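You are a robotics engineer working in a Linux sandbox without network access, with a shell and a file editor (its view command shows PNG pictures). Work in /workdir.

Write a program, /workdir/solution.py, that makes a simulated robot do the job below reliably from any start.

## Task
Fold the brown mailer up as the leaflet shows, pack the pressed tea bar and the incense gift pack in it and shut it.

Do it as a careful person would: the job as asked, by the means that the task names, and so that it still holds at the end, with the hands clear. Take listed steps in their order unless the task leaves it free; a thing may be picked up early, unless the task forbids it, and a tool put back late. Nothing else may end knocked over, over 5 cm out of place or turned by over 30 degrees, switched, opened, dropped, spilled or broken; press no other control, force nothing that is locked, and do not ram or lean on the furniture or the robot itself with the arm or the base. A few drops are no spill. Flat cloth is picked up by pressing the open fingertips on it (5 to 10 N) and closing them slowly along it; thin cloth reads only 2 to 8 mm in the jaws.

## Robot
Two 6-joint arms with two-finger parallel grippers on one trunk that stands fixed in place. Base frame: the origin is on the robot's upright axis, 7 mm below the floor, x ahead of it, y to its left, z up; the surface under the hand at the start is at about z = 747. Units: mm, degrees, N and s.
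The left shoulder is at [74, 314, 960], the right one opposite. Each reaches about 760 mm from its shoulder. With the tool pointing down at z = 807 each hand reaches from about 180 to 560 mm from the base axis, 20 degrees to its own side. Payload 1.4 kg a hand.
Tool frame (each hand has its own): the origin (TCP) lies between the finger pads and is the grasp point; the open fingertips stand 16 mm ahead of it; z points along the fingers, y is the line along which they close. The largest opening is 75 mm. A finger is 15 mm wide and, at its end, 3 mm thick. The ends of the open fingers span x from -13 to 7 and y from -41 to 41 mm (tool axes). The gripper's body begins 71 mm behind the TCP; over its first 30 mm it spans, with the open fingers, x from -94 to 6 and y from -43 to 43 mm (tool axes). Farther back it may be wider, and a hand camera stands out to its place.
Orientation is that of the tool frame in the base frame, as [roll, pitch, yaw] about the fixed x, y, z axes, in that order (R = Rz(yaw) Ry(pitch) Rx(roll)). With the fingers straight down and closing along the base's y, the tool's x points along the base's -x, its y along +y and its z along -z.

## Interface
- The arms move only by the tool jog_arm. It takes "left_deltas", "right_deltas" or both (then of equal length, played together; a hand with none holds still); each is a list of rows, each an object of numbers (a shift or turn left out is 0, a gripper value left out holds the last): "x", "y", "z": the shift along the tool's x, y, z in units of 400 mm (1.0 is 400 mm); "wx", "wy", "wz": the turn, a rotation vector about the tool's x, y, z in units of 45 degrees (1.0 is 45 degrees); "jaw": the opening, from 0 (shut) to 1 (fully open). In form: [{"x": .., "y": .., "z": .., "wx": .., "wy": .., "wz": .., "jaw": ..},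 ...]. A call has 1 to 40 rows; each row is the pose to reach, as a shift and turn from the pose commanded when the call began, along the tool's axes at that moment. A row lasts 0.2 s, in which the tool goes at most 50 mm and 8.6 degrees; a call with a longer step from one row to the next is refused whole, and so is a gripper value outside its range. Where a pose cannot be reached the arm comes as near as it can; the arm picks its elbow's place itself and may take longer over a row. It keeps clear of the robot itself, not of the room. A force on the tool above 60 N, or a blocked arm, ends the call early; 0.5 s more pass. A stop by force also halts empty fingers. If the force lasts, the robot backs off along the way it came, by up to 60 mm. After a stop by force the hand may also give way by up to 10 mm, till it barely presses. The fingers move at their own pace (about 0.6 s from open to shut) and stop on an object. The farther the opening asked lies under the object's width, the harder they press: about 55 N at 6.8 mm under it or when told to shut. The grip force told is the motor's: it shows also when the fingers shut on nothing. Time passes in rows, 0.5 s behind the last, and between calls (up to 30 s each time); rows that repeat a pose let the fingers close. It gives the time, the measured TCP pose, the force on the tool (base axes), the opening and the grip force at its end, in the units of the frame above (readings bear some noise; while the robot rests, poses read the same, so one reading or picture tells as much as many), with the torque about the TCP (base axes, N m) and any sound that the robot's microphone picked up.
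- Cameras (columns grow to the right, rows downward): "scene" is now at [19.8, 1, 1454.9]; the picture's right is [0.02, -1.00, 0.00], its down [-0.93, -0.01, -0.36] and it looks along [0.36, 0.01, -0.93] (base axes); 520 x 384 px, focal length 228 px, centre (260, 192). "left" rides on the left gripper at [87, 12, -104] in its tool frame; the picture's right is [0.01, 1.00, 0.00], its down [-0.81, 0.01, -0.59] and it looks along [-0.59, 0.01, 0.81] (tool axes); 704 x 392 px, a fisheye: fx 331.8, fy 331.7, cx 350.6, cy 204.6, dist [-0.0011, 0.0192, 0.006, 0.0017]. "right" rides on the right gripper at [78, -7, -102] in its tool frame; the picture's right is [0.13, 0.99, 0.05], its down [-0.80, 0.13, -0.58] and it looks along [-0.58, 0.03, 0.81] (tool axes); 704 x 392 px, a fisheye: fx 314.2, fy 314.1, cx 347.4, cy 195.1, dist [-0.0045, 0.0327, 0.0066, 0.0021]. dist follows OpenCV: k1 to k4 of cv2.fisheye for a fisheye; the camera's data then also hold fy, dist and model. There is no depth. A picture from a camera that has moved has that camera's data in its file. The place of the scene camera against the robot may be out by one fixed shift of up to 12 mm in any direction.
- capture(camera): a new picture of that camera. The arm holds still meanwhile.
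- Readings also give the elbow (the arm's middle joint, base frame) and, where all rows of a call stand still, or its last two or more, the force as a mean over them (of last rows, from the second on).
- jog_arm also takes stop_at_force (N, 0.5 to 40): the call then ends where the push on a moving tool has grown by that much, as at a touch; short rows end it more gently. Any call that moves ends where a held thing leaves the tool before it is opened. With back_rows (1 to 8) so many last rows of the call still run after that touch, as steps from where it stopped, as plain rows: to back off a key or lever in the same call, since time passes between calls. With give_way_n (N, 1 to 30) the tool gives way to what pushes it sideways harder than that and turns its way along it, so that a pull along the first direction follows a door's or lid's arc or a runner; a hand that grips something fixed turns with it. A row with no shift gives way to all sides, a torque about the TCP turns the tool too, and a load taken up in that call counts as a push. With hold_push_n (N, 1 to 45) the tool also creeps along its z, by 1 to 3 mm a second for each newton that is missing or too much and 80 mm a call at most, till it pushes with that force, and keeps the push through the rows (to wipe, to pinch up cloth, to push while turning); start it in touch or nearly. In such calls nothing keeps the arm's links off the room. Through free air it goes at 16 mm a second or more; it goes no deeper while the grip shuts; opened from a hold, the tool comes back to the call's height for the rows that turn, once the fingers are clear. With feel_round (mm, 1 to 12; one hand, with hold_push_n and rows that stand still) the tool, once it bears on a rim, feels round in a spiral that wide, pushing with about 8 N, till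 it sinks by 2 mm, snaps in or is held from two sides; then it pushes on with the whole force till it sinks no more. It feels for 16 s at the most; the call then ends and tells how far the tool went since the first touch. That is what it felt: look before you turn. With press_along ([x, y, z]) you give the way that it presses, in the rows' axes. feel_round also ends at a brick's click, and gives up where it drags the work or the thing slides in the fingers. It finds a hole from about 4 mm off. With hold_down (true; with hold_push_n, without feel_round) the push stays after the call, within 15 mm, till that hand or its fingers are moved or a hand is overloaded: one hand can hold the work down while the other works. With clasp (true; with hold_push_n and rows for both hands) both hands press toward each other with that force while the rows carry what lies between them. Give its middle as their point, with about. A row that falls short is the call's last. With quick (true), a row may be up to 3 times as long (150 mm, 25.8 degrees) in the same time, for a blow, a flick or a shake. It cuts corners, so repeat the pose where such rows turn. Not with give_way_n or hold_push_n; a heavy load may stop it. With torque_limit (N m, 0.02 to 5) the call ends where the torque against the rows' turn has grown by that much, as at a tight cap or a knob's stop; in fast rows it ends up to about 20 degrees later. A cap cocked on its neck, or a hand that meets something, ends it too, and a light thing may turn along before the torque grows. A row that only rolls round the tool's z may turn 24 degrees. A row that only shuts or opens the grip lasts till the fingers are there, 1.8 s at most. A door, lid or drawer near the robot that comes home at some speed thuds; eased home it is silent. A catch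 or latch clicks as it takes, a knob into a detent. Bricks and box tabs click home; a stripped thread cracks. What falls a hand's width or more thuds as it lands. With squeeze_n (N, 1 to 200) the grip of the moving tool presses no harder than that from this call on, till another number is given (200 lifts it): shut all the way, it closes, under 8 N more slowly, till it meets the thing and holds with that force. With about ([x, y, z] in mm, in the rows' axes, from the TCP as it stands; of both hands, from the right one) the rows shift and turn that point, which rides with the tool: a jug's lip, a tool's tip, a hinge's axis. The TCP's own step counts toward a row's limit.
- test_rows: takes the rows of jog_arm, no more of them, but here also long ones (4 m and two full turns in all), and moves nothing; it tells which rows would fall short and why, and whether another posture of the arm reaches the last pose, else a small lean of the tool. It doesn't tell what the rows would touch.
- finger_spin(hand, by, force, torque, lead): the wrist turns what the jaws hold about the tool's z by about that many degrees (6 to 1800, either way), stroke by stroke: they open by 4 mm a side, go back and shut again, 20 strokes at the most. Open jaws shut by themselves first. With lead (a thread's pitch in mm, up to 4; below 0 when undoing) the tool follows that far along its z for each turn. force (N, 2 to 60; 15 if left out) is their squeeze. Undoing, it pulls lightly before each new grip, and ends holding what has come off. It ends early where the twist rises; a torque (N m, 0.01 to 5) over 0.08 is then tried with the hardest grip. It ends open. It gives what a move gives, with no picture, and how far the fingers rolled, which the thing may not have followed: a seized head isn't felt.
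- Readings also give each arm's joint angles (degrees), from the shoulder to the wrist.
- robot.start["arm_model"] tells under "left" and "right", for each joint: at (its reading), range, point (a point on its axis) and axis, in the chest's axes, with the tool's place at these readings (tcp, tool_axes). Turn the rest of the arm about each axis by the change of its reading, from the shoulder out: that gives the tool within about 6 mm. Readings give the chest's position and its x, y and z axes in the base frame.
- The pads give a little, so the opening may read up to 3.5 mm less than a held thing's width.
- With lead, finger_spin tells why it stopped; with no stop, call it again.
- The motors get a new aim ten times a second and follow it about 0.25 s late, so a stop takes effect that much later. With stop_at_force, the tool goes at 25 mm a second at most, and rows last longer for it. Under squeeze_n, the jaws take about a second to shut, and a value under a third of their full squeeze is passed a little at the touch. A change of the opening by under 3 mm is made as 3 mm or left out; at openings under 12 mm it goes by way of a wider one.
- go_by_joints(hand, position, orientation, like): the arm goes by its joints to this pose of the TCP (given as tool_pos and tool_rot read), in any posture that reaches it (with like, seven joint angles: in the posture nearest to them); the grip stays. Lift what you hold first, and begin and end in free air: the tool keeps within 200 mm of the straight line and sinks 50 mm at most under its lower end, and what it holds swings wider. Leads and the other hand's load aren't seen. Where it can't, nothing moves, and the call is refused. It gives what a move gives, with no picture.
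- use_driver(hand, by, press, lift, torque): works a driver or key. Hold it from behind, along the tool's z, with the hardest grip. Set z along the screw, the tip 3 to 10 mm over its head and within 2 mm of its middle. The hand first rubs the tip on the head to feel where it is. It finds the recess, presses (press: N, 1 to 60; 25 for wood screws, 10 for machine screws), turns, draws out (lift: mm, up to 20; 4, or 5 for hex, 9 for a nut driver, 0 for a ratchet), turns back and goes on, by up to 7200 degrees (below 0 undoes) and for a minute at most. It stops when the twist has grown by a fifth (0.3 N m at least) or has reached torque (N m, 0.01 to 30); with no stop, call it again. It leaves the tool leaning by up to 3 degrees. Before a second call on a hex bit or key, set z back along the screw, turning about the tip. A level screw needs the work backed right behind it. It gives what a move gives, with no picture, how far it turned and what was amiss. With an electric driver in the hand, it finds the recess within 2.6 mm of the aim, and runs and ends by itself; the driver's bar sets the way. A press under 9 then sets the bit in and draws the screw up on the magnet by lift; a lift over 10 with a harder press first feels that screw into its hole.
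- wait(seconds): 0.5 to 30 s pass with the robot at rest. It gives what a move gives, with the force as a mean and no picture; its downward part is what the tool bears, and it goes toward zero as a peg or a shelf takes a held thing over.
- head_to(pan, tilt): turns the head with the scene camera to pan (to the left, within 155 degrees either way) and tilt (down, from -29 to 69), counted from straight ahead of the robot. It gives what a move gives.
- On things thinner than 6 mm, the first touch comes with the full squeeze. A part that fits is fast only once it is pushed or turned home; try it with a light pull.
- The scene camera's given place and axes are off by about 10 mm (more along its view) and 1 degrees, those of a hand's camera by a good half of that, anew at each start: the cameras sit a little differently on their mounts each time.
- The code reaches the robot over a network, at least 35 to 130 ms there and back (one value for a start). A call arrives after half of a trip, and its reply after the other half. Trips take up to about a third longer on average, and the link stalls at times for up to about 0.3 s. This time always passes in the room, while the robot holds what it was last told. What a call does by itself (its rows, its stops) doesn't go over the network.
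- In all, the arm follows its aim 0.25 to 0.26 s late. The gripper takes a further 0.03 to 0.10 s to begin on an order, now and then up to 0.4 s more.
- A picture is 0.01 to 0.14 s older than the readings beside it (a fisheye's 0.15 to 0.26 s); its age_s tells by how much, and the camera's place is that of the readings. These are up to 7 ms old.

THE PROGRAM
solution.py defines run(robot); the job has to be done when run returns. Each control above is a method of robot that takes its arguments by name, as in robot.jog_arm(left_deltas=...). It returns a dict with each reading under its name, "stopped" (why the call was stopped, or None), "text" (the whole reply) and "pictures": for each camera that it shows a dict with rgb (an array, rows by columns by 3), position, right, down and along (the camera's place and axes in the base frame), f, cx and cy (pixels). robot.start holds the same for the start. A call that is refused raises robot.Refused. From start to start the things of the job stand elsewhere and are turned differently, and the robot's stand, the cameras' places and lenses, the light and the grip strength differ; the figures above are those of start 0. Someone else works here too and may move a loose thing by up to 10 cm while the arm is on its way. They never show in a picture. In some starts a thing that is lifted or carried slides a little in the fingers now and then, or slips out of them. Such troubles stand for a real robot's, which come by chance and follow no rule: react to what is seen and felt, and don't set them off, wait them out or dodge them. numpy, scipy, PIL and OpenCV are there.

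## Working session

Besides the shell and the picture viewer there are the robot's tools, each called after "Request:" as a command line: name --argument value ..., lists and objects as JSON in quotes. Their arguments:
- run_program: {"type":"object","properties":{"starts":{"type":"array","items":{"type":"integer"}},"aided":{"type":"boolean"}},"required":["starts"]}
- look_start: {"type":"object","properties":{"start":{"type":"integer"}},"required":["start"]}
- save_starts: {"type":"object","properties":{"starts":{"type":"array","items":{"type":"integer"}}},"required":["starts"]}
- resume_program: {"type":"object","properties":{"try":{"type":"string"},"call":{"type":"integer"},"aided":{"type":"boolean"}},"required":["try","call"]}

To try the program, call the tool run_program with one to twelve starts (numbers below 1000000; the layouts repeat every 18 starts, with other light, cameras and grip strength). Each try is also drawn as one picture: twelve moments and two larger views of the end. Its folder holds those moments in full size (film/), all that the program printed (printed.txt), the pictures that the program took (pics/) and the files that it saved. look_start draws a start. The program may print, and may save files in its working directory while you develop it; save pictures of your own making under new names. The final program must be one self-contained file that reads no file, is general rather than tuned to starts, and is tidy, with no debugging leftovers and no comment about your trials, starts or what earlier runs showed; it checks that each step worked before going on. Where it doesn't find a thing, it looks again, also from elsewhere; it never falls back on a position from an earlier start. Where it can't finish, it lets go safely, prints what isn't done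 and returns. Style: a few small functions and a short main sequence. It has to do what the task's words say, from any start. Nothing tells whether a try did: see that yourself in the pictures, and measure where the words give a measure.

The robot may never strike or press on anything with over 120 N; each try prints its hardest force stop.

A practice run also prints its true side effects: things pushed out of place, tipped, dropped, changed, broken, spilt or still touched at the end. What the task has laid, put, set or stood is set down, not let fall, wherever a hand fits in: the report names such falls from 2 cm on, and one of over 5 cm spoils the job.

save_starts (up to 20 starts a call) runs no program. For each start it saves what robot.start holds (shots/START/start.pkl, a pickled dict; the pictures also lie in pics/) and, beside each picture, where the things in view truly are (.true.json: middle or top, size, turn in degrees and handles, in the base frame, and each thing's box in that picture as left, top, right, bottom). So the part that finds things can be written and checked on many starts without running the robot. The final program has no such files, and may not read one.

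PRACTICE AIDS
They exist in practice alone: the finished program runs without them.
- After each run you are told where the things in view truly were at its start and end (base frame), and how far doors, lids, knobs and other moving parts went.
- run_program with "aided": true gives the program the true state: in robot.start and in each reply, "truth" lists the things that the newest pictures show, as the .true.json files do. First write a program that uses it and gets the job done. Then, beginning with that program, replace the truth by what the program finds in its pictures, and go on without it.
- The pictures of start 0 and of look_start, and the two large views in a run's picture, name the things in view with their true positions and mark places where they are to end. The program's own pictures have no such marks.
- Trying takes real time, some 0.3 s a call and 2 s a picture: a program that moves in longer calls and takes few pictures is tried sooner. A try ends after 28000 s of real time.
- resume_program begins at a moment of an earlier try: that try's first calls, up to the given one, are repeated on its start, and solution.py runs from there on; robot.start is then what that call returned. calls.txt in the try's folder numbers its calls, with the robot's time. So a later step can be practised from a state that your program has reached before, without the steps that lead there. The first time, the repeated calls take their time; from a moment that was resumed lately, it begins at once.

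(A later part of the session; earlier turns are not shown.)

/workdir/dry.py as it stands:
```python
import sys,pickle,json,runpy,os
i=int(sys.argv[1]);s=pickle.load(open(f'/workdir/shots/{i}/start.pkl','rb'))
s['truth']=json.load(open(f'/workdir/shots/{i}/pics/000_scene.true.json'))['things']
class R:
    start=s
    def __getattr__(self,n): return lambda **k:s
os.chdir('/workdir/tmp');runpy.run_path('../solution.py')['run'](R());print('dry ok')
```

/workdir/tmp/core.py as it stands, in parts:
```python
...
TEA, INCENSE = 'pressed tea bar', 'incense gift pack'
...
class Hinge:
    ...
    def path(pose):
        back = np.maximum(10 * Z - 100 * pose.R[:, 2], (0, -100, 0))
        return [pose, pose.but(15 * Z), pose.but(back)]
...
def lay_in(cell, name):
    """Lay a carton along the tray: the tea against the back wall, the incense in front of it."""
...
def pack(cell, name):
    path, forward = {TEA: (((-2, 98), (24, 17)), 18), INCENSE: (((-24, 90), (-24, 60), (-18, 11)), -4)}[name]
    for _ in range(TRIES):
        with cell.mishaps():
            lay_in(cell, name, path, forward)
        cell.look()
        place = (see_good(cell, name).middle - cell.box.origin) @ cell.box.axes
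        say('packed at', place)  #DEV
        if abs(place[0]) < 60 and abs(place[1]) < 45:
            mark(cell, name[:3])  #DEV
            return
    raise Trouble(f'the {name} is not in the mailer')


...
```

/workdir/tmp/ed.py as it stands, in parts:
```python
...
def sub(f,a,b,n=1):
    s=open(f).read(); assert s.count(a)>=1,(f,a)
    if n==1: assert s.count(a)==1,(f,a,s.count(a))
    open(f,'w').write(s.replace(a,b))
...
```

```bash
cd /workdir && cat src/7_goods.py src/4_vision.py; cat mk dev/full.py; ls dev tmp | head -100
```

```text
# ---------------------------------------------------------------- handling the cartons

GENTLY = 12.0  # the squeeze on a carton


def see_good(cell, name):
    """Find a carton with the head, or else with the hands' cameras from several places."""
    cell.park()
    good = find_good(cell.view(), name, cell.box.origin[2])
    for x, y, camera in ((300, 400, -X), (360, 400, -Y), (400, 200, -X), (340, 250, Y)):
        if good:
            break
        flips = {arm: vec(1, arm.side, 1) for arm in cell.arms}
        cell.swing({arm: Pose(flip * (x, y, CLEAR - 40), axes(-Z, flip * camera)) for arm, flip in flips.items()}, rest=1)
        seen = [find_good(cell.view(arm), name, cell.box.origin[2]) for arm in (None, *cell.arms)]
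        good = max(filter(None, seen), key=lambda each: each.length * each.width, default=None)
    if not good:
        raise Trouble(f'the {name} is not in sight')
    return good


def taking(good, lean, offset=0.0):
    """The open hand astride a carton, with its camera toward the carton's way."""
    tool = rot(lean * np.cross(Z, good.way)) @ axes(-Z, good.way)
    return Pose(good.middle - offset * good.way + (7 + abs(lean) / 15) * Z, tool)


def pick(cell, name, leans, offset=0.0):
    """Take a carton by its sides and lift it a little. Gives the arm and the lean of its hand."""
    good = see_good(cell, name)

    def worth(arm, way, lean):
        pose = taking(replace(good, way=way), lean, offset)
        return min(room(cell, arm, pose, pose.but(70 * Z)), 8) - abs(lean) / 20 + arm.side * pose.p[1] / 100 - way[0] / 2
    arm, way, lean = max(itertools.product(cell.arms, (good.way, -good.way), leans), key=lambda o: worth(*o))
    good = replace(good, way=way)
    say('pick', name, arm.name, good, lean, room(cell, arm, taking(good, lean, offset)))  #DEV
    cell.swing({arm: taking(good, lean, offset).but(110 * Z)})
    for _ in range(4):
        cell.move({arm: taking(good, lean, offset).but(70 * Z)}, rest=1)
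        before, good = good, find_good(cell.view(arm), name, good.middle[2])
        say('   closer', good)  #DEV
        if not good:
            raise Trouble(f'the {name} is not where it was')
        good = replace(good, way=good.way * np.sign(good.way @ before.way))
        if norm(good.middle - before.middle) < 6:
            break
    pose = taking(good, lean, offset)
    cell.move({arm: [pose.but(35 * Z), pose]}, speed=10)
    cell.grip(arm, 0, GENTLY)
    cell.move({arm: arm.aim.but(22 * Z)}, speed=10)
    still_held(arm, name)
    return arm, lean


def still_held(arm, name):
    say('   gap', arm.read.gap)  #DEV
    if not 25 < arm.read.gap < 60:
        raise Trouble(f'the {name} is not in the hand')


def set_down(cell, arm, name, path):
    """Lower a carton along a path, open the fingers a little and go back the same way."""
    still_held(arm, name)
    cell.move({arm: [pose.but(gap=0) for pose in path]}, speed=10)
    still_held(arm, name)
    gap = arm.read.gap + 8
    cell.move({arm: arm.aim.but(Z, gap=gap)}, speed=30, rest=3, squeeze_n=200)
    cell.move({arm: [pose.but(gap=gap) for pose in path[-2::-1]]}, speed=12)


def move_aside(cell, name, *needs):
    """Lay a carton where it is out of the way and easy to take again."""
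    arm, lean = pick(cell, name, (0, 15, -15, 30, -30))
    table = cell.table
    place = table.place_near((390, 410 * arm.side), (table.to_edge, 80), (table.to_leaflet, 130), *needs)
    poses = [taking(Good(vec(*place, cell.box.origin[2]), rot(turn * Z) @ -X, 0, 0), lean) for turn in (0, 45, -45, 90, -90)]
    pose = max(poses, key=lambda each: min(room(cell, arm, each, each.but(50 * Z)), 6))
    say('aside', pose.p, pose.R[:, 0])  #DEV
    cell.swing({arm: pose.but(25 * Z, gap=0)})
    set_down(cell, arm, name, [pose.but(25 * Z), pose.but(-Z)])


def over_tray(box, arm, u, v, z, forward):
    """A hand from its own side, with its fingers closing from front to back; u counts toward that side."""
    return box.hand(vec(-arm.side * u, v, z), rot(forward * X) @ axes(-Z, -arm.side * X))


def lay_in(cell, name):
    """Lay a carton along the tray: the tea against the back wall, the incense in front of it."""
    box = cell.box
    arm, _ = pick(cell, name, (0,), 18)
    width = arm.read.gap
    forward, path = ((12, ((-8, 98), (0, 50), (34 - width / 2, 12))) if name == TEA else
                     (-4, ((-24, 90), (-24, 60), (-3.5 - width / 2, 9))))

    def at(u, v, z):
        return over_tray(box, arm, u, v, z, forward)
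    cell.swing({arm: at(210, path[0][0], 35)})
    still_held(arm, name)
    cell.move({arm: [at(200, *path[0]), at(-30, *path[0])]}, speed=20)
    set_down(cell, arm, name, [at(-30, *point) for point in path])
    if name == TEA:
        shift = ((16 - width, 80), (22 - width, 11), (51 - width, 11), (16 - width, 85))
        cell.move({arm: [at(-12, *point) for point in shift]}, speed=8)
    cell.move({arm: arm.aim.but(box.axes @ vec(-200 * arm.side, -20, 20))})
# ---------------------------------------------------------------- pictures

# The outline of a finger as its camera sees it, from the middle of its tip's inner edge.
FINGER = vec((-55.9, 2.1, -60), (-6.3, -0.5, -2), (5.8, 0, -0.3), (7, 2.5, -0.8),
             (7.8, 6.8, -29.2), (9.1, 23.2, -71.8))
TEA, INCENSE = 'pressed tea bar', 'incense gift pack'
THICK = 17.0  # of either carton
CELL = 4  # mm to a cell of the maps of the table
GROUND = np.dstack(np.meshgrid(np.arange(-200, 1040, CELL), np.arange(-900, 900, CELL)))


def sample(image, pixels):
    """The image's values at an array of (column, row)."""
    pixels = np.atleast_2d(pixels).astype(np.float32)
    grid = pixels.reshape(len(pixels), -1, 2)
    values = cv2.remap(image, grid, None, cv2.INTER_CUBIC, borderMode=cv2.BORDER_REPLICATE)
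    return values.reshape(pixels.shape[:-1] + image.shape[2:])


def block(*spans):
    return vec(*itertools.product(*spans))


def filled(shape, outline):
    """The mask that the mailer's panels cover, from the pixels of their rim points."""
    mask = np.zeros(shape, np.uint8)
    for panel in np.split(np.round(4 * outline).astype(np.int32), np.flatnonzero(np.diff(RIM_PANEL)) + 1):
        cv2.fillPoly(mask, [panel], 1, shift=2)
    return mask


def distance_to(mask):
    return CELL * cv2.distanceTransform((mask == 0).astype(np.uint8), cv2.DIST_L2, 0).clip(0, 999)


def hand_parts(pose):
    """The fingers, body and camera of a hand, each as the corners of a convex piece."""
    finger = np.r_[block((-7, 7), (0, 3), (0,)), block((-70, 9), (0, 26), (-72, -84))]
    parts = [(finger + Y * pose.gap / 2) * (1, side, 1) for side in (1, -1)]
    parts += [block((-94, 9), (-45, 45), (-78, -125)), block((-78, -10), (-34, 34), (-125, -225))]
    parts += [block((0, 105), (-22, 22), (-105, -150))]
    return [pose.p + part @ pose.R.T for part in parts]


def arm_parts(arm, pose):
    """The upper arm, the forearm, the wrist and the motor that stands out from the wrist."""
    joints, spindles, _, _ = arm.chain(arm.solve(pose))
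    ball = 33 * unit(block(*[(-1, 0, 1)] * 3))
    motor = [joints[4] + arm.side * spindles[4] * out for out in (55, 85)]
    return [np.r_[a + ball, b + ball] for a, b in [*zip(joints[1:4], joints[2:5]), motor]]


class View:
    """A picture, with the best knowledge of where it was taken from."""

    def __init__(self, picture):
        self.lens = {key: value for key, value in picture.items() if key != 'rgb'}
        self.eye = vec(*picture['position'])
        self.axes = np.c_[picture['right'], picture['down'], picture['along']]
        self.rgb = cv2.GaussianBlur(picture['rgb'].astype(np.float32), (0, 0), 0.7) + 6
        red, green, blue = cv2.split(np.log(self.rgb))
        self.warmth = red - blue
        self.tint = {TEA: green - np.maximum(red, blue), INCENSE: np.minimum(red, blue) - green}
        self.hidden = (self.rgb.max(2) < 14).astype(np.uint8)
        self.hidden[[0, -1]] = self.hidden[:, [0, -1]] = 1
        self.on_table = np.ones_like(self.hidden)
        self.pivot, self.doubt = self.eye, np.zeros(6)

    def project(self, points):
        lens, local = self.lens, (points - self.eye) @ self.axes
        off = norm(local[..., :2]) + 1e-9
        angle = np.arctan2(off, local[..., 2])
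        if 'dist' in lens:
            angle = np.minimum(angle, 1.8)
            radius = angle * np.polyval([*lens['dist'][::-1], 1], angle ** 2)
        else:
            radius = np.tan(np.minimum(angle, 1.5))
        focal = vec(lens['f'], lens.get('fy', lens['f']))
        return local[..., :2] * (radius / off)[..., None] * focal + (lens['cx'], lens['cy'])

    def across(self, points, ways, outward):
        """Edges in the picture: their pixels, their normals, and pixels per mm outward."""
        pixels = self.project(points)
        normals = unit(self.project(points + 0.1 * ways) - pixels)[:, ::-1] * (1, -1)
        scale = dot(normals, self.project(points + 0.1 * outward) - pixels) / 0.1
        return pixels, normals * np.sign(scale)[:, None], abs(scale)

    def hide(self, corners):
        """Mark what a convex piece of the robot covers."""
        points = (corners[:, None] + corners[None]).reshape(-1, 3) / 2
        points = points[unit(points - self.eye) @ self.axes[:, 2] > 0]
        if len(points) > 2:
            cv2.fillConvexPoly(self.hidden, cv2.convexHull(self.project(points).astype(np.int32)), 1)

    def shows(self, pixels, margin=4):
        grown = cv2.dilate(self.hidden, np.ones((2 * margin + 1,) * 2))
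        return sample(grown.astype(np.float32), pixels) < 0.5

    def from_above(self, image, height, grid=GROUND):
        """The image laid out on a level plane, and which of that the view shows."""
        pixels = self.project(np.dstack([grid, np.full(grid.shape[:2], height)]))
        return sample(image, pixels), self.shows(pixels, 1)

    def shadow(self, points, height):
        """Where the rays through points meet a level plane."""
        rays = points - self.eye
        return self.eye[:2] + rays[:, :2] * (height - self.eye[2]) / rays[:, 2:]

    def nudge(self, change):
        turn = rot(change[3:])
        self.eye = self.pivot + change[:3] + turn @ (self.eye - self.pivot)
        self.axes, self.pivot = turn @ self.axes, self.pivot + change[:3]

    def learn_colours(self, mailer):
        """Scale the picture's warmth so that the table reads 0 and the card 1."""
        around = self.project(mailer.origin + block(range(-260, 261, 10), range(-260, 261, 10), (0,)))
        seen = sample(self.warmth, around[self.shows(around, 8)].reshape(-1, 2).tolist() + [(0, 0)])
        cold, warm = np.percentile(seen, (5, 97))
        for _ in range(3):
            middle = (cold + warm) / 2
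            cold, warm = np.median(seen[seen <= middle]), np.percentile(seen[seen >= middle], 70)
        self.cold, self.card = cold, ((self.warmth - cold) / max(warm - cold, 0.5)).astype(np.float32)
        self.card[np.maximum(*self.tint.values()) > 0.14] = 0.6
        self.vote = (4 * (self.card - 0.6)).clip(-1, np.float32(0.7) * self.on_table) * (self.hidden == 0)


def match_rims(view, mailer, rims, reach):
    """Find the card's outline against the table near where the model has it.

    Gives the numbers of the rim points found, their outward directions, the pixels per mm
    that way, and by how many pixels each has to move outward.
    """
    points, ways, normals, _ = rims
    rays = unit(points - view.eye)
    outward = unit(np.cross(ways, rays))
    outward *= np.sign(dot(outward, np.cross(ways, normals)))[:, None]
    points = points + normals * BOARD / 2 * np.sign(dot(normals, outward))[:, None]
    pixels, across, scale = view.across(points, ways, outward)
    beyond = points + outward * np.maximum(vec(1, 4)[:, None], vec(1, 3.5)[:, None] / (scale + 0.01))[..., None]
    free = np.isinf(mailer.depth(view.eye, unit(beyond - view.eye))).all(0)
    chosen = np.flatnonzero(free & view.shows(pixels))
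    if not len(chosen):
        return chosen, outward[chosen], scale[chosen], scale[chosen]
    offsets = np.arange(-reach - 3, reach + 3.01, 0.25)
    lines = pixels[chosen, None] + across[chosen, None] * offsets[:, None]
    card = sample(view.card, lines)
    brown = sample(view.rgb[..., 0] - np.float32(np.exp(view.cold)) * view.rgb[..., 2], lines)
    drop = (brown[:, 8:-16] - brown[:, 16:-8]) * (card[:, :-24] > 0.7) * (abs(card[:, 24:]) < 0.25)
    drop *= view.shows(lines[:, 12:-12], 2) * (1 - 0.5 * abs(offsets[12:-12]) / reach)
    found = drop.max(1) > 4
    chosen = chosen[found]
    return chosen, outward[chosen], scale[chosen], offsets[12:-12][drop[found].argmax(1)]


def fit(mailer, views, doubt, reaches=(20, 14, 9, 6, 4, 3)):
    """Move the model, and each view within its own doubt, until their outlines agree.

    doubt holds how far the origin and the angles may be off. Gives the number of rim points
    that agree, and the doubt that is left.
    """
    doubts = np.concatenate([doubt] + [view.doubt for view in views])
    moved = np.zeros(len(doubts))
    for view in views:
        view.learn_colours(mailer)
    for reach in reaches:
        rims, rows, misses, widths = mailer.rims(), [], [], []
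        for k, view in enumerate(views):
            near = reach if 'dist' in view.lens else max(reach / 3, 1.5)
            chosen, outward, scale, miss = match_rims(view, mailer, rims, near)
            row = np.zeros((len(chosen), len(doubts)))
            row[:, :len(doubt)] = np.einsum('nij,nj->ni', rims[3][chosen], outward)
            lever = np.radians(np.cross(rims[0][chosen] - view.pivot, outward))
            row[:, len(doubt) + 6 * k:][:, :6] = -np.c_[outward, lever]
            rows.append(row * scale[:, None] * doubts)
            misses.append(miss)
            widths.append(np.full(len(miss), near / 4))
        rows, misses, widths = np.vstack(rows), np.concatenate(misses), np.concatenate(widths)
        step = np.zeros(len(doubts))
        for _ in range(8):
            weights = 0.3 / (widths ** 2 + (rows @ step - misses) ** 2)
            system = rows.T @ (rows * weights[:, None]) + np.eye(len(doubts))
            step = np.linalg.solve(system, rows.T @ (weights * misses) - moved)
        moved += step
        change = step * doubts
        mailer.origin = mailer.origin + change[:3]
        mailer.angle = {name: mailer.angle[name] + by for name, by in zip(NAMES, change[3:])}
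        for view, by in zip(views, change[len(doubt):].reshape(-1, 6)):
            view.nudge(by)
    left = np.sqrt(np.diag(np.linalg.inv(system))) * doubts
    return int((abs(rows @ step - misses) < 1.5 * widths).sum()), left[:len(doubt)]


def doubts(place=0.0, yaw=0.0, angles=(), others=0.0, height=0.0):
    return vec(place, place, height, yaw, *(dict(angles).get(name, others) for name in NAMES[1:]))


def search_place(view, mailer, turns):
    """Search the head's picture for the mailer as it is folded. Gives a score and the mailer."""
    half, height, found = 90, mailer.origin[2], []
    view.learn_colours(mailer)
    votes = np.prod(view.from_above(view.vote, height), 0, np.float32)
    places = GROUND[half:-half, half:-half]
    unlikely = np.minimum(norm(places - mailer.origin[:2]) / 400, 0.03)
    for turn in turns:
        other = mailer.folded({'base': wrap(mailer.angle['base'] + turn)})
        shadow = view.shadow(other.outline(), height) - other.origin[:2]
        inside = filled((2 * half + 1,) * 2, shadow / CELL + half).astype(np.float32)
        ring = cv2.dilate(inside, np.ones((11, 11))) - inside
        shape = (inside / inside.sum() - ring / ring.sum()) / 1.7
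        scores = cv2.matchTemplate(votes, shape, cv2.TM_CCORR) - unlikely - min(abs(turn) / 400, 0.02)
        other.origin[:2] = places.reshape(-1, 2)[scores.argmax()]
        found.append((scores.max(), other))
    return max(found, key=lambda each: each[0])


def search_folds(views, mailer, expected):
    """Fold the model so that it covers the card in the views best, favouring what is expected."""
    scales = [(norm(view.eye - mailer.origin) / view.lens['f']) ** 2 for view in views]

    def worth(other):
        outline = other.outline()
        covered = sum(scale * (view.vote * filled(view.vote.shape, view.project(outline))).sum()
                      for view, scale in zip(views, scales))
        return covered - 5 * sum(min(abs(other.angle[name] - angle), 60) for name, angle in expected.items())
    for view in views:
        view.learn_colours(mailer)
    mailer = max((mailer.folded({name: share * angle + (1 - share) * mailer.angle[name]
                                 for name, angle in expected.items()}) for share in np.linspace(0, 1, 7)), key=worth)
    for name in expected:
        angles = [mailer.angle[name], *range(-7, 141, 7)]
        mailer = max((mailer.folded({name: angle}) for angle in angles), key=worth)
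    return mailer


def missing(view, mailer):
    """The area (mm2) in which the view shows the table where the model has card."""
    view.learn_colours(mailer)
    scale = norm(view.eye - mailer.origin) / view.lens['f']
    inside = cv2.erode(filled(view.card.shape, view.project(mailer.outline())), np.ones((1 + 2 * round(6 / scale),) * 2))
    return scale ** 2 * np.sum(inside & (view.card < 0.25) & (view.hidden == 0))


def estimate(views, mailer, expected, turns):
    """The mailer as the head's and the hands' views show it, or None where they don't agree."""
    _, found = max((search_place(views[0], mailer.folded(folds), turns) for folds in ({}, expected)),
                   key=lambda each: each[0])
    expected = {name: mailer.angle[name] for name in ('lid', 'tuck')} | expected
    guesses, results = [mailer], []
    if norm(found.origin - mailer.origin) > 9 or abs(wrap(found.angle['base'] - mailer.angle['base'])) > 3:
        guesses.append(found.folded(mailer.angle | {'base': found.angle['base']}))
    for guess in guesses:
        for reaches in ((30, 20, 14, 9, 6), (14, 9, 6, 4, 3)):
            guess = search_folds(views, guess, expected)
            count, _ = fit(guess, views, doubts(8, 3, others=4), reaches)
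        results.append((count, guess))
    count, best = max(results, key=lambda each: each[0])
    best.quality = count, [round(missing(view, best)) for view in views]  #DEV
    return best if count > 200 and missing(views[0], best) < 2500 else None


@dataclass(frozen=True)
class Good:
    """A small carton: the middle of its underside, and the way and sizes in which it lies."""
    middle: np.ndarray
    way: np.ndarray
    length: float
    width: float


def find_good(view, name, table):
    """Find a carton by its colour; its footprint lies within its shadows on two planes."""
    tint = view.tint[name] * (view.hidden == 0)
    coarse, shown = view.from_above(tint, table + THICK)
    coarse = cv2.GaussianBlur(coarse.clip(0) * shown, (0, 0), 1.5) * (abs(GROUND - (430, 0)) < (330, 750)).all(2)
    if coarse.max() < 0.14:
        return None
    grid = GROUND.reshape(-1, 2)[coarse.argmax()] + np.dstack(np.meshgrid(*[np.arange(-140, 141)] * 2))
    fine, shown = view.from_above(tint, table + THICK, grid)
    mask = cv2.morphologyEx(((fine > 0.55 * coarse.max()) & shown).astype(np.uint8), cv2.MORPH_OPEN, np.ones((2, 2)))
    labels = cv2.connectedComponents(cv2.dilate(mask, np.ones((11, 11))))[1]
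    points = grid[(labels == labels[140, 140]) & (mask > 0)]
    if len(points) < 500:
        return None
    top = cv2.convexHull(points.astype(np.float32))[:, 0]
    bottom = view.shadow(np.c_[top, np.full(len(top), table + THICK)], table).astype(np.float32)
    area, common = cv2.intersectConvexConvex(top, bottom)
    if not 600 < area < 7500:
        return None
    middle, sizes, yaw = cv2.minAreaRect(common)
    return Good(vec(*middle, table), rot((yaw + 90 * (sizes[1] > sizes[0])) * Z) @ X, max(sizes), min(sizes))


def footprint(*mailers):
    """A map of how far each place lies from the card."""
    return distance_to(sum(filled(GROUND.shape[:2], (mailer.outline()[:, :2] - GROUND[0, 0]) / CELL)
                           for mailer in mailers))


class Table:
    """The free table top: its outline, and maps of the distances to its edge and to the leaflet."""

    def __init__(self, view, mailer):
        view.learn_colours(mailer)
        height, apart = mailer.origin[2], footprint(mailer)
        (card, shown), (light, _) = (view.from_above(image, height) for image in (view.card, view.rgb.min(2)))
        bare = distance_to(distance_to(~shown | (abs(card) > 0.24)) > 6) <= 6
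        _, labels, sizes, _ = cv2.connectedComponentsWithStats(np.uint8(bare | (apart < 16)))
        hull = cv2.convexHull(np.argwhere((bare & (labels == 1 + sizes[1:, 4].argmax())).T))
        top = cv2.fillConvexPoly(np.zeros(bare.shape, np.uint8), hull, 1)
        pale = shown & ~bare & (apart > 12) & (GROUND[..., 0] > 400) & (light > 1.3 * np.median(light[apart == 0]))
        pale = cv2.morphologyEx(np.uint8(pale), cv2.MORPH_CLOSE, np.ones((3, 3)))
        _, labels, sizes, _ = cv2.connectedComponentsWithStats(pale)
        self.to_edge, self.to_leaflet = distance_to(top == 0), distance_to(pale & (sizes[labels, 4] > 400))
        contours, _ = cv2.findContours(top & (self.to_leaflet > 8), cv2.RETR_EXTERNAL, cv2.CHAIN_APPROX_NONE)
        outline = GROUND[0, 0] + CELL * max(contours, key=cv2.contourArea)[:, 0]
        self.outline = np.c_[outline, np.full(len(outline), height)]

    def place_near(self, ideal, *needs):
        """The place nearest to the ideal one that best meets needs of (distance map, distance)."""
        short = sum((least - distances).clip(0) for distances, least in needs)
        return GROUND.reshape(-1, 2)[(norm(GROUND - ideal) + 3 * short).argmin()].astype(float)


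def find_mount(view, gap):
    """Correct a hand camera's place in its tool's axes, from the outline of the open fingers."""
    points, ways = [], []
    for side in (1, -1):
        corners = (FINGER + Y * gap / 2) * (1, side, 1)
        for a, b, count in zip(corners, corners[1:], (12, 3, 2, 8, 10)):
            points += list(np.linspace(a, b, count + 2)[1:-1])
            ways += [side * unit(b - a)] * count
    points, ways = np.array(points), np.array(ways)
    outward = unit(np.cross(ways, points - view.eye))
    light = view.rgb.max(2)
    shifts = block(*[np.arange(-19.2, 19.3, 1.6)] * 3)
    pixels, across = view.project(points - shifts[:, None]), view.across(points, ways, outward)[1]
    smooth = cv2.GaussianBlur(np.log(light + 14), (0, 0), 1.5)
    scores = np.tanh(4 * (sample(smooth, pixels + 3 * across) - sample(smooth, pixels - 3 * across)))
    eye, turn, change = view.eye, view.axes, np.r_[shifts[scores.mean(1).argmax()], 0, 0, 0]

    def misses(change, goals=0.0):
        view.eye, view.axes = eye + change[:3], turn @ rot(change[3:])
        return np.r_[dot(view.project(points) - goals, across) / 0.4, change / vec(5, 5, 5, 0.4, 0.4, 0.4)]
    for reach in (5, 3, 2):
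        misses(change)
        offsets = np.arange(-reach - 1, reach + 1.01, 0.125)
        lines = view.project(points)[:, None] + across[:, None] * offsets[:, None]
        values = sample(light, lines)
        goals = lines[np.arange(len(lines)), 8 + (values[:, 16:] - values[:, :-16]).argmax(1)]
        change = least_squares(misses, change, args=(goals,), loss='cauchy', f_scale=reach).x
    return eye + change[:3], turn @ rot(change[3:])


#!/usr/bin/env python3
# mk final | mk EXP [RUNDIR STATE]
import sys,glob,base64,zlib,pickle,os
os.chdir('/workdir')
s=''.join(open(f).read() for f in sorted(glob.glob('src/*.py')))
open('tmp/core.py','w').write(s)
if sys.argv[1]=='final': s=''.join(l for l in s.splitlines(True) if '#DEV' not in l)
else:
    st=None
    if len(sys.argv)>2:
        d=glob.glob('runs/%s*'%sys.argv[2])[0];b=open(f'{d}/state_{sys.argv[3]}.pkl','rb').read();st=base64.b64encode(zlib.compress(b));print('resume',d[5:],pickle.loads(b)['n'])
    s+=open('dev/hooks.py').read()+f'STATE = {st}\n'+open(f'dev/{sys.argv[1]}.py').read()
compile(s,'solution.py','exec');open('solution.py','w').write(s)
def trial(c):
    steps(c); c.park(); c.wait(20); snap(c,'s')
dev:
e1.py
e10.py
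e2.py
e3.py
e4.py
e5.py
e6.py
e7.py
e8.py
e9.py
full.py
geo.py
hooks.py
lib0.py
lib1.py
p1.py
roll.py
t1.py
t10.py
t11.py
t12.py
t13.py
t14.py
t15.py
t2.py
t3.py
t4.py
t5.py
t6.py
t7.py
t8.py
t9.py

tmp:
a.png
all0.png
all1.png
all15.pkl
avg.npy
b.png
cams.pkl
core.py
d1.txt
d2.txt
dry.py
ed.py
g1.py
g2.py
g3.py
g4.py
heads.pkl
id.py
k.py
log.pkl
m1.py
m2.py
m3.py
m4.py
m5.py
mounts.pkl
out.txt
r1.py
src_ctx3
src_ctx4
src_ctx5
v1.py
v10.py
v2.py
v3.py
v4.py
v5.py
v6.py
v7.py
v8.py
v9.py
w1.py
w2.py
w3.py
```

```bash
cd /workdir && cp -r src tmp/src_ctx6 && cat tmp/ed.py dev/hooks.py oo && python3 - <<'E'
import sys; sys.path.insert(0,'tmp')
from ed import *
sub(J,"    path, forward = {TEA: (((-2, 98), (24, 17)), 18), INCENSE: (((-24, 90), (-24, 60), (-18, 11)), -4)}[name]\n","")
sub(J,"lay_in(cell, name, path, forward)","lay_in(cell, name)")
E
./mk full && time python3 tmp/dry.py "range(18)" 2>&1 | tail -60
```

```text
V='src/4_vision.py'; C='src/5_cell.py'; M='src/6_moves.py'; G='src/7_goods.py'; J='src/8_job.py'; A='src/2_arm.py'; B='src/3_mailer.py'; H='dev/hooks.py'
def sub(f,a,b,n=1):
    s=open(f).read(); assert s.count(a)>=1,(f,a)
    if n==1: assert s.count(a)==1,(f,a,s.count(a))
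    open(f,'w').write(s.replace(a,b))
def between(f,a,b,new):
    s=open(f).read(); i=s.index(a); j=s.index(b,i+1) if b else len(s)
    open(f,'w').write(s[:i]+new+s[j:])
# ---------------------------------------------------------------- DEV HOOKS
import pickle, base64, zlib, traceback, time, builtins, sys, types
np.set_printoptions(precision=1, suppress=True, linewidth=200)
_out = open('out.txt', 'w')
_all = open('all.txt', 'w')
def say(*a, loud=True):
    for f in (_out, _all)[not loud:]: f.write(' '.join('%.1f' % x if isinstance(x, float) else str(x) for x in a) + '\n'); f.flush()
TN = {'front wall': 'front', 'back wall': 'back', 'lid': 'lid', 'tuck flap': 'tuck'}
for _s, _k in (('left', -1), ('right', 1)):
    for _a, _b in (('front ear', 'front ear'), ('back ear', 'back ear'), ('outer wall', 'outer'), ('wall top', 'top'), ('inner wall', 'inner'), ('lid wing', 'wing')): TN[_s + ' ' + _a] = (_b, _k)
def sn(n): return {'front': 'F', 'back': 'B', 'lid': 'Lid', 'tuck': 'Tk', 'base': 'yaw'}[n] if isinstance(n, str) else 'LR'[n[1] > 0] + ''.join(w[0] for w in n[0].split())
def angs(a): return ' '.join('%s=%.0f' % (sn(n), a[n]) for n in NAMES if n in a and abs(a[n]) > 1.5)
class Spy:
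    def __init__(s, robot):
        s.r = robot; s.n = 0; s.start = robot.start; s.Refused = robot.Refused; s.T = {}; s.A = {}; s.pics = []; s.c = None; s.verbose = 0; s.shown = {}; s.take(robot.start)
    def take(s, r):
        new = {}
        for t in r.get('truth', []):
            s.T[t['name']] = t
            if 'now' in t: new[TN[t['name'][13:]]] = t['now']
        m = s.T.get('brown mailer')
        for wall, end in (('front', -1), ('back', 1)):
            for t in r.get('truth', []):
                if wall not in new and t['name'].endswith(wall + ' ear') and m and m['tilt'] < 1:
                    ax = np.array(t['axis']) @ rot(m['yaw'] * Z); ax = ax * (1 if ax[2] > 0 else -1)
                    if ax[2] > .2: new[wall] = atan2d(ax[2], end * ax[1])
        s.A |= new
        m = s.T.get('brown mailer')
        if m: new['M'] = (int(m['centre'][0]), int(m['centre'][1]), int(m['centre'][2]), int(m['yaw']), m['tilt'])
        for k, n in (('T', TEA), ('I', INCENSE)):
            if n in s.T: t = s.T[n]; new[k] = (*map(round, t['centre']), round(t['yaw']), t.get('tilt'))
        ch = {k: v for k, v in new.items() if (v != s.shown.get(k) if k in ('M', 'T', 'I') else abs(v - s.shown.get(k, 0)) > .7)}
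        s.shown |= ch
        return ' '.join('%s%s' % (k, v) if k in ('M', 'T', 'I') else ('%s=%.1f' if k[0] in ('top', 'inner') else '%s=%.0f') % (sn(k), v) for k, v in ch.items())
    def __getattr__(s, name):
        def call(**kw):
            r = getattr(s.r, name)(**kw); s.n += 1; tr = s.take(r)
            if name == 'capture': s.pics.append((s.n, kw['camera'], r['pictures'][kw['camera']]))
            ex = [l for l in r['text'].split('\n') if not l.startswith(('left_', 'right_', 'left joints', 'right joints', 'chest', 'head', 'clock', 'stops so'))] if name != 'capture' else []
            if ex or name != 'capture' or tr:
                o = []
                if s.c and s.c.box and name == 'jog_arm':
                    s.c.note(r); b = s.c.box
                    for a in s.c.arms:
                        if a.name + '_deltas' in kw: o.append('%s%s F%s g%.1f/%.0f' % (a.name[0], (a.pose.p - b.origin) @ b.axes, (np.array(r[a.name + '_force']) @ b.axes).round().astype(int), a.read.gap, r[a.name+'_gripper_force']))
                say(s.n, *o, '|', tr, *ex, loud=bool(ex or s.verbose))
            return r
        return call
FITS = []
_fit = fit
def fit(mailer, views, doubt, *a):
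    before = (mailer.origin.copy(), dict(mailer.angle)); vs = [(v.lens, v.eye, v.axes, v.pivot, v.doubt, np.packbits(v.hidden), v.raw) for v in views]
    r = _fit(mailer, views, doubt, *a)
    FITS.append(dict(n=SPY.n, before=before, after=(mailer.origin.copy(), dict(mailer.angle)), views=vs, poses=[(v.eye, v.axes) for v in views], doubt=doubt, args=a, truth=dict(SPY.A), T=SPY.T.get('brown mailer'), result=r))
    return r
_vi = View.__init__
def _init(s, p): _vi(s, p); s.raw = p['rgb']
View.__init__ = _init
def pack_state(c):
    P = lambda p: None if p is None else (p.p, p.R, p.gap, p.push)
    d = {k: v for k, v in c.__dict__.items() if k not in ('robot', 'left', 'right', 'arms', 'reply', 'box', 'surveys', 'table')}
    return dict(d=d, table=c.table and (c.table.to_edge.clip(0,250).astype(np.uint8), (c.table.to_leaflet/2).clip(0,250).astype(np.uint8), c.table.outline), box=c.box and (c.box.origin, c.box.angle), surveys=[(p, [(a.name, q, w, P(s)) for a, q, w, s in S]) for p, S in c.surveys], A=SPY.A, T=SPY.T,
                arms=[(a.errors, a.way, a.mount, P(a.aim), P(a.command), a.adrift) for a in c.arms], n=SPY.n)
def mark(c, name):
    c.wait(0.5); say('MARK', name, SPY.n); pickle.dump(pack_state(c), open(f'state_{name}.pkl', 'wb'))
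def restore(c):
    s = pickle.loads(zlib.decompress(base64.b64decode(STATE))); c.__dict__ |= s['d']; SPY.n += s['n']; SPY.A = s['A'] | SPY.A; SPY.T = s['T'] | SPY.T
    c.box = Mailer(s['box'][0], 0); c.box.angle = s['box'][1]
    if s.get('table'): c.table = Table.__new__(Table); c.table.to_edge, c.table.to_leaflet, c.table.outline = s['table'][0].astype(np.float32), 2 * s['table'][1].astype(np.float32), s['table'][2]
    c.surveys = [(p, [(getattr(c, a), q, w, Pose(*x)) for a, q, w, x in S]) for p, S in s['surveys']]
    for a, (e, w, m, aim, cmd, ad) in zip(c.arms, s['arms']): a.errors, a.way, a.mount, a.aim, a.command, a.adrift = e, w, m, Pose(*aim), Pose(*cmd), ad
def snap(c, *cams):
    for k in cams: c.robot.capture(camera={'s': 'scene', 'l': 'left', 'r': 'right'}[k]); say('  pic', len(SPY.pics) - 1, k, loud=False)
def run(robot):
    global SPY
    SPY = Spy(robot); c = SPY.c = Cell(SPY)
    try:
        if STATE: restore(c)
        trial(c)
    except Exception: say(traceback.format_exc())
    finally:
        say('END', SPY.n, '| true', angs(SPY.A)); pickle.dump((SPY.pics, FITS, LOOKS), open('log.pkl', 'wb'))
def report(c):
    m = SPY.T.get('brown mailer'); b = c.box
    if not m: return say('  look', SPY.n, 'pics', len(SPY.pics) - 3, b.quality, b.origin[:2], angs(b.angle))
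    d = {n: b.angle[n] - SPY.A[n] for n in SPY.A if abs(b.angle[n] - SPY.A[n]) > 4}
    new = {n: a for n, a in SPY.A.items() if abs(a - LAST.get(n, 0)) > 1.5}; LAST.update(new)
    say('  look', SPY.n, 'pics', len(SPY.pics) - 3, b.quality, b.origin[:2], '%.0f' % b.angle['base'], 'err', b.origin[:2] - m['centre'][:2], '%.1f' % wrap(b.angle['base'] - m['yaw']), angs(d), '| true', angs(new))
LAST = {}; LOOKS = []
_look = Cell.look
def look(c, expected=()):
    v, SPY.verbose = SPY.verbose, 0
    try: _look(c, expected); report(c)
    finally: SPY.verbose = v
Cell.look = look
_est = estimate
def estimate(views, mailer, expected, turns):
    rec = dict(n=SPY.n, before=(mailer.origin.copy(), dict(mailer.angle)), expected=expected, turns=turns, views=[(v.lens, v.eye, v.axes, v.pivot, v.doubt, np.packbits(v.hidden), v.raw, np.packbits(v.on_table)) for v in views], truth=dict(SPY.A), T=SPY.T.get('brown mailer'))
    r = _est(views, mailer, expected, turns); rec['after'] = r and (r.origin.copy(), dict(r.angle)); LOOKS.append(rec)
    if not r: say('  NO ESTIMATE', SPY.n, len(SPY.pics) - 3)
    return r
LOUD = set()
def _wrap(name):
    f = globals()[name]
    def g(c, *a, **k):
        if name in LOUD or name in TOP: say('>', name, *[getattr(x, 'name', x) for x in a if isinstance(x, (int, str, Arm))], '@%d' % SPY.n)
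        v = SPY.verbose; SPY.verbose = v or name in LOUD
        try: return f(c, *a, **k)
        finally: SPY.verbose = v
    globals()[name] = g
TOP = 'sink_tabs raise_side raise_front overfold_front raise_back overfold_back fold_ear get_under roll_side press_ears press_home lay_in move_aside fold_wing fold_tuck shut_lid'.split()
for _n in TOP + ['pry', 'hold', 'carry']: _wrap(_n)
def steps(c, a=0, b=99):
    for name, step in STEPS[a:b]:
        say('==', name, 't', c.reply['clock']); step(c)
        if name == 'find the blank':
            m = SPY.T.get('brown mailer'); say('cal', m and c.box.origin - m['centre'], [len(s) for _, s in c.surveys], np.sqrt((c.misses[22:].reshape(-1, 6) ** 2).mean(0))); mark(c, 'cal')
        if name == 'make room for it': mark(c, 'room')
#!/bin/bash
./o $1 ${2:-300} | grep -v "^good\|   gap \|^aside\|MARK\|closer\|^pick\|fold_ear\|^==" | python3 -c "
import sys,re
for l in sys.stdin:
    if '| true' in l and 'err' in l:
        a,b=l.split('| true'); a=re.sub(r'[RL][fb]e=-?\d+ ','',a); l=a+'|'+b
    l=re.sub(r' +',' ',l).replace('[ ','[').replace('pics ','p')
    print(l[:200].rstrip(),end=' ' if l.startswith('>') else '\n')
"
    push left [ 75.  -54.    1.5] [1. 0. 0.] 8
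LAYOUT 6
    places [372.   4.] [426.  24.]
    pry left [ 75.  -54.    1.5] [1. 0. 0.] 8.400868508627184
    push left [ 75.  -54.    1.5] [1. 0. 0.] 0
   blank leaflet:20(r[ 405 -325  892] f0 swing)
   raise_back leaflet:17(r[ 347 -232  746] f0 move)
   fold_ear leaflet:20(r[ 478 -156  795] f0 swing)
   close_side/raise_side beam:0(r[376 -72 793] f10 move)
   wing/fold_wing leaflet:6(r[ 469 -142  845] f0 swing)
LAYOUT 7
    places [384.   0.] [438.   0.]
    pry left [-30.  -54.    1.5] [-1.  0.  0.] 9.505045357227289
    push left [-75.  -54.    1.5] [-1.  0.  0.] 8
LAYOUT 8
    places [352.   4.] [438.   0.]
    pry right [-75.  -54.    1.5] [1. 0. 0.] 25.15927379855816
    push left [-75.  -54.    1.5] [1. 0. 0.] 8
LAYOUT 9
    places [384.   0.] [438.   0.]
    pry right [ 30.  -54.    1.5] [1. 0. 0.] 25.503839299886934
    push left [ 75.  -54.    1.5] [1. 0. 0.] 8
LAYOUT 10
    places [384.   0.] [438.   0.]
    pry right [ 30.  -54.    1.5] [1. 0. 0.] 35.418933797477294
    push left [ 30.  -54.    1.5] [1. 0. 0.] 8
LAYOUT 11
    places [420.   4.] [438.   0.]
    pry left [-75.  -54.    1.5] [-1.  0.  0.] 22.534627712154958
    push left [-75.  -54.    1.5] [-1.  0.  0.] 8
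   move_aside/pick margin:-3(r[ 587 -379  756] f0 move)
LAYOUT 12
    places [372.  -4.] [438.   0.]
    pry right [-30.  -54.    1.5] [-1.  0.  0.] 47.672788863791766
    push right [ 30.  -54.    1.5] [-1.  0.  0.] 8
LAYOUT 13
    places [384.   8.] [438.   0.]
    pry left [-75.  -54.    1.5] [1. 0. 0.] 18.150219403818895
    push left [-30.  -54.    1.5] [1. 0. 0.] 8
   blank leaflet:2(r[ 450 -222  892] f0 swing)
LAYOUT 14
    places [384.   0.] [438.   0.]
    pry right [-30.  -54.    1.5] [1. 0. 0.] 42.44525545320717
    push left [ 30.  -54.    1.5] [1. 0. 0.] 8
   carry margin:-2(l[ 337 -101  818] f0 move)
LAYOUT 15
    places [360.  -4.] [438.   0.]
    shove right [190. -51.   0.] [0. 1. 0.] 95 9.468332540199595
    shove left [-190.  -51.    0.] [0. 1. 0.] 65 13.190161527165932
    pry left [-30.  -54.    1.5] [-1.  0.  0.] 11.431930819596175
    push left [-30.  -54.    1.5] [-1.  0.  0.] 8
   blank leaflet:-2(r[ 391 -310  897] f0 swing)
LAYOUT 16
    places [384.   0.] [438.   0.]
    pry right [ 75.  -54.    1.5] [-1.  0.  0.] 17.015304282934196
    push right [ 30.  -54.    1.5] [1. 0. 0.] 8
LAYOUT 17
    places [384.   0.] [438.   0.]
    pry left [-30.  -54.    1.5] [-1.  0.  0.] 23.105611344700847
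    push left [-30.  -54.    1.5] [-1.  0.  0.] 8
real	2m18.563s
user	2m18.523s
sys	0m0.340s
```

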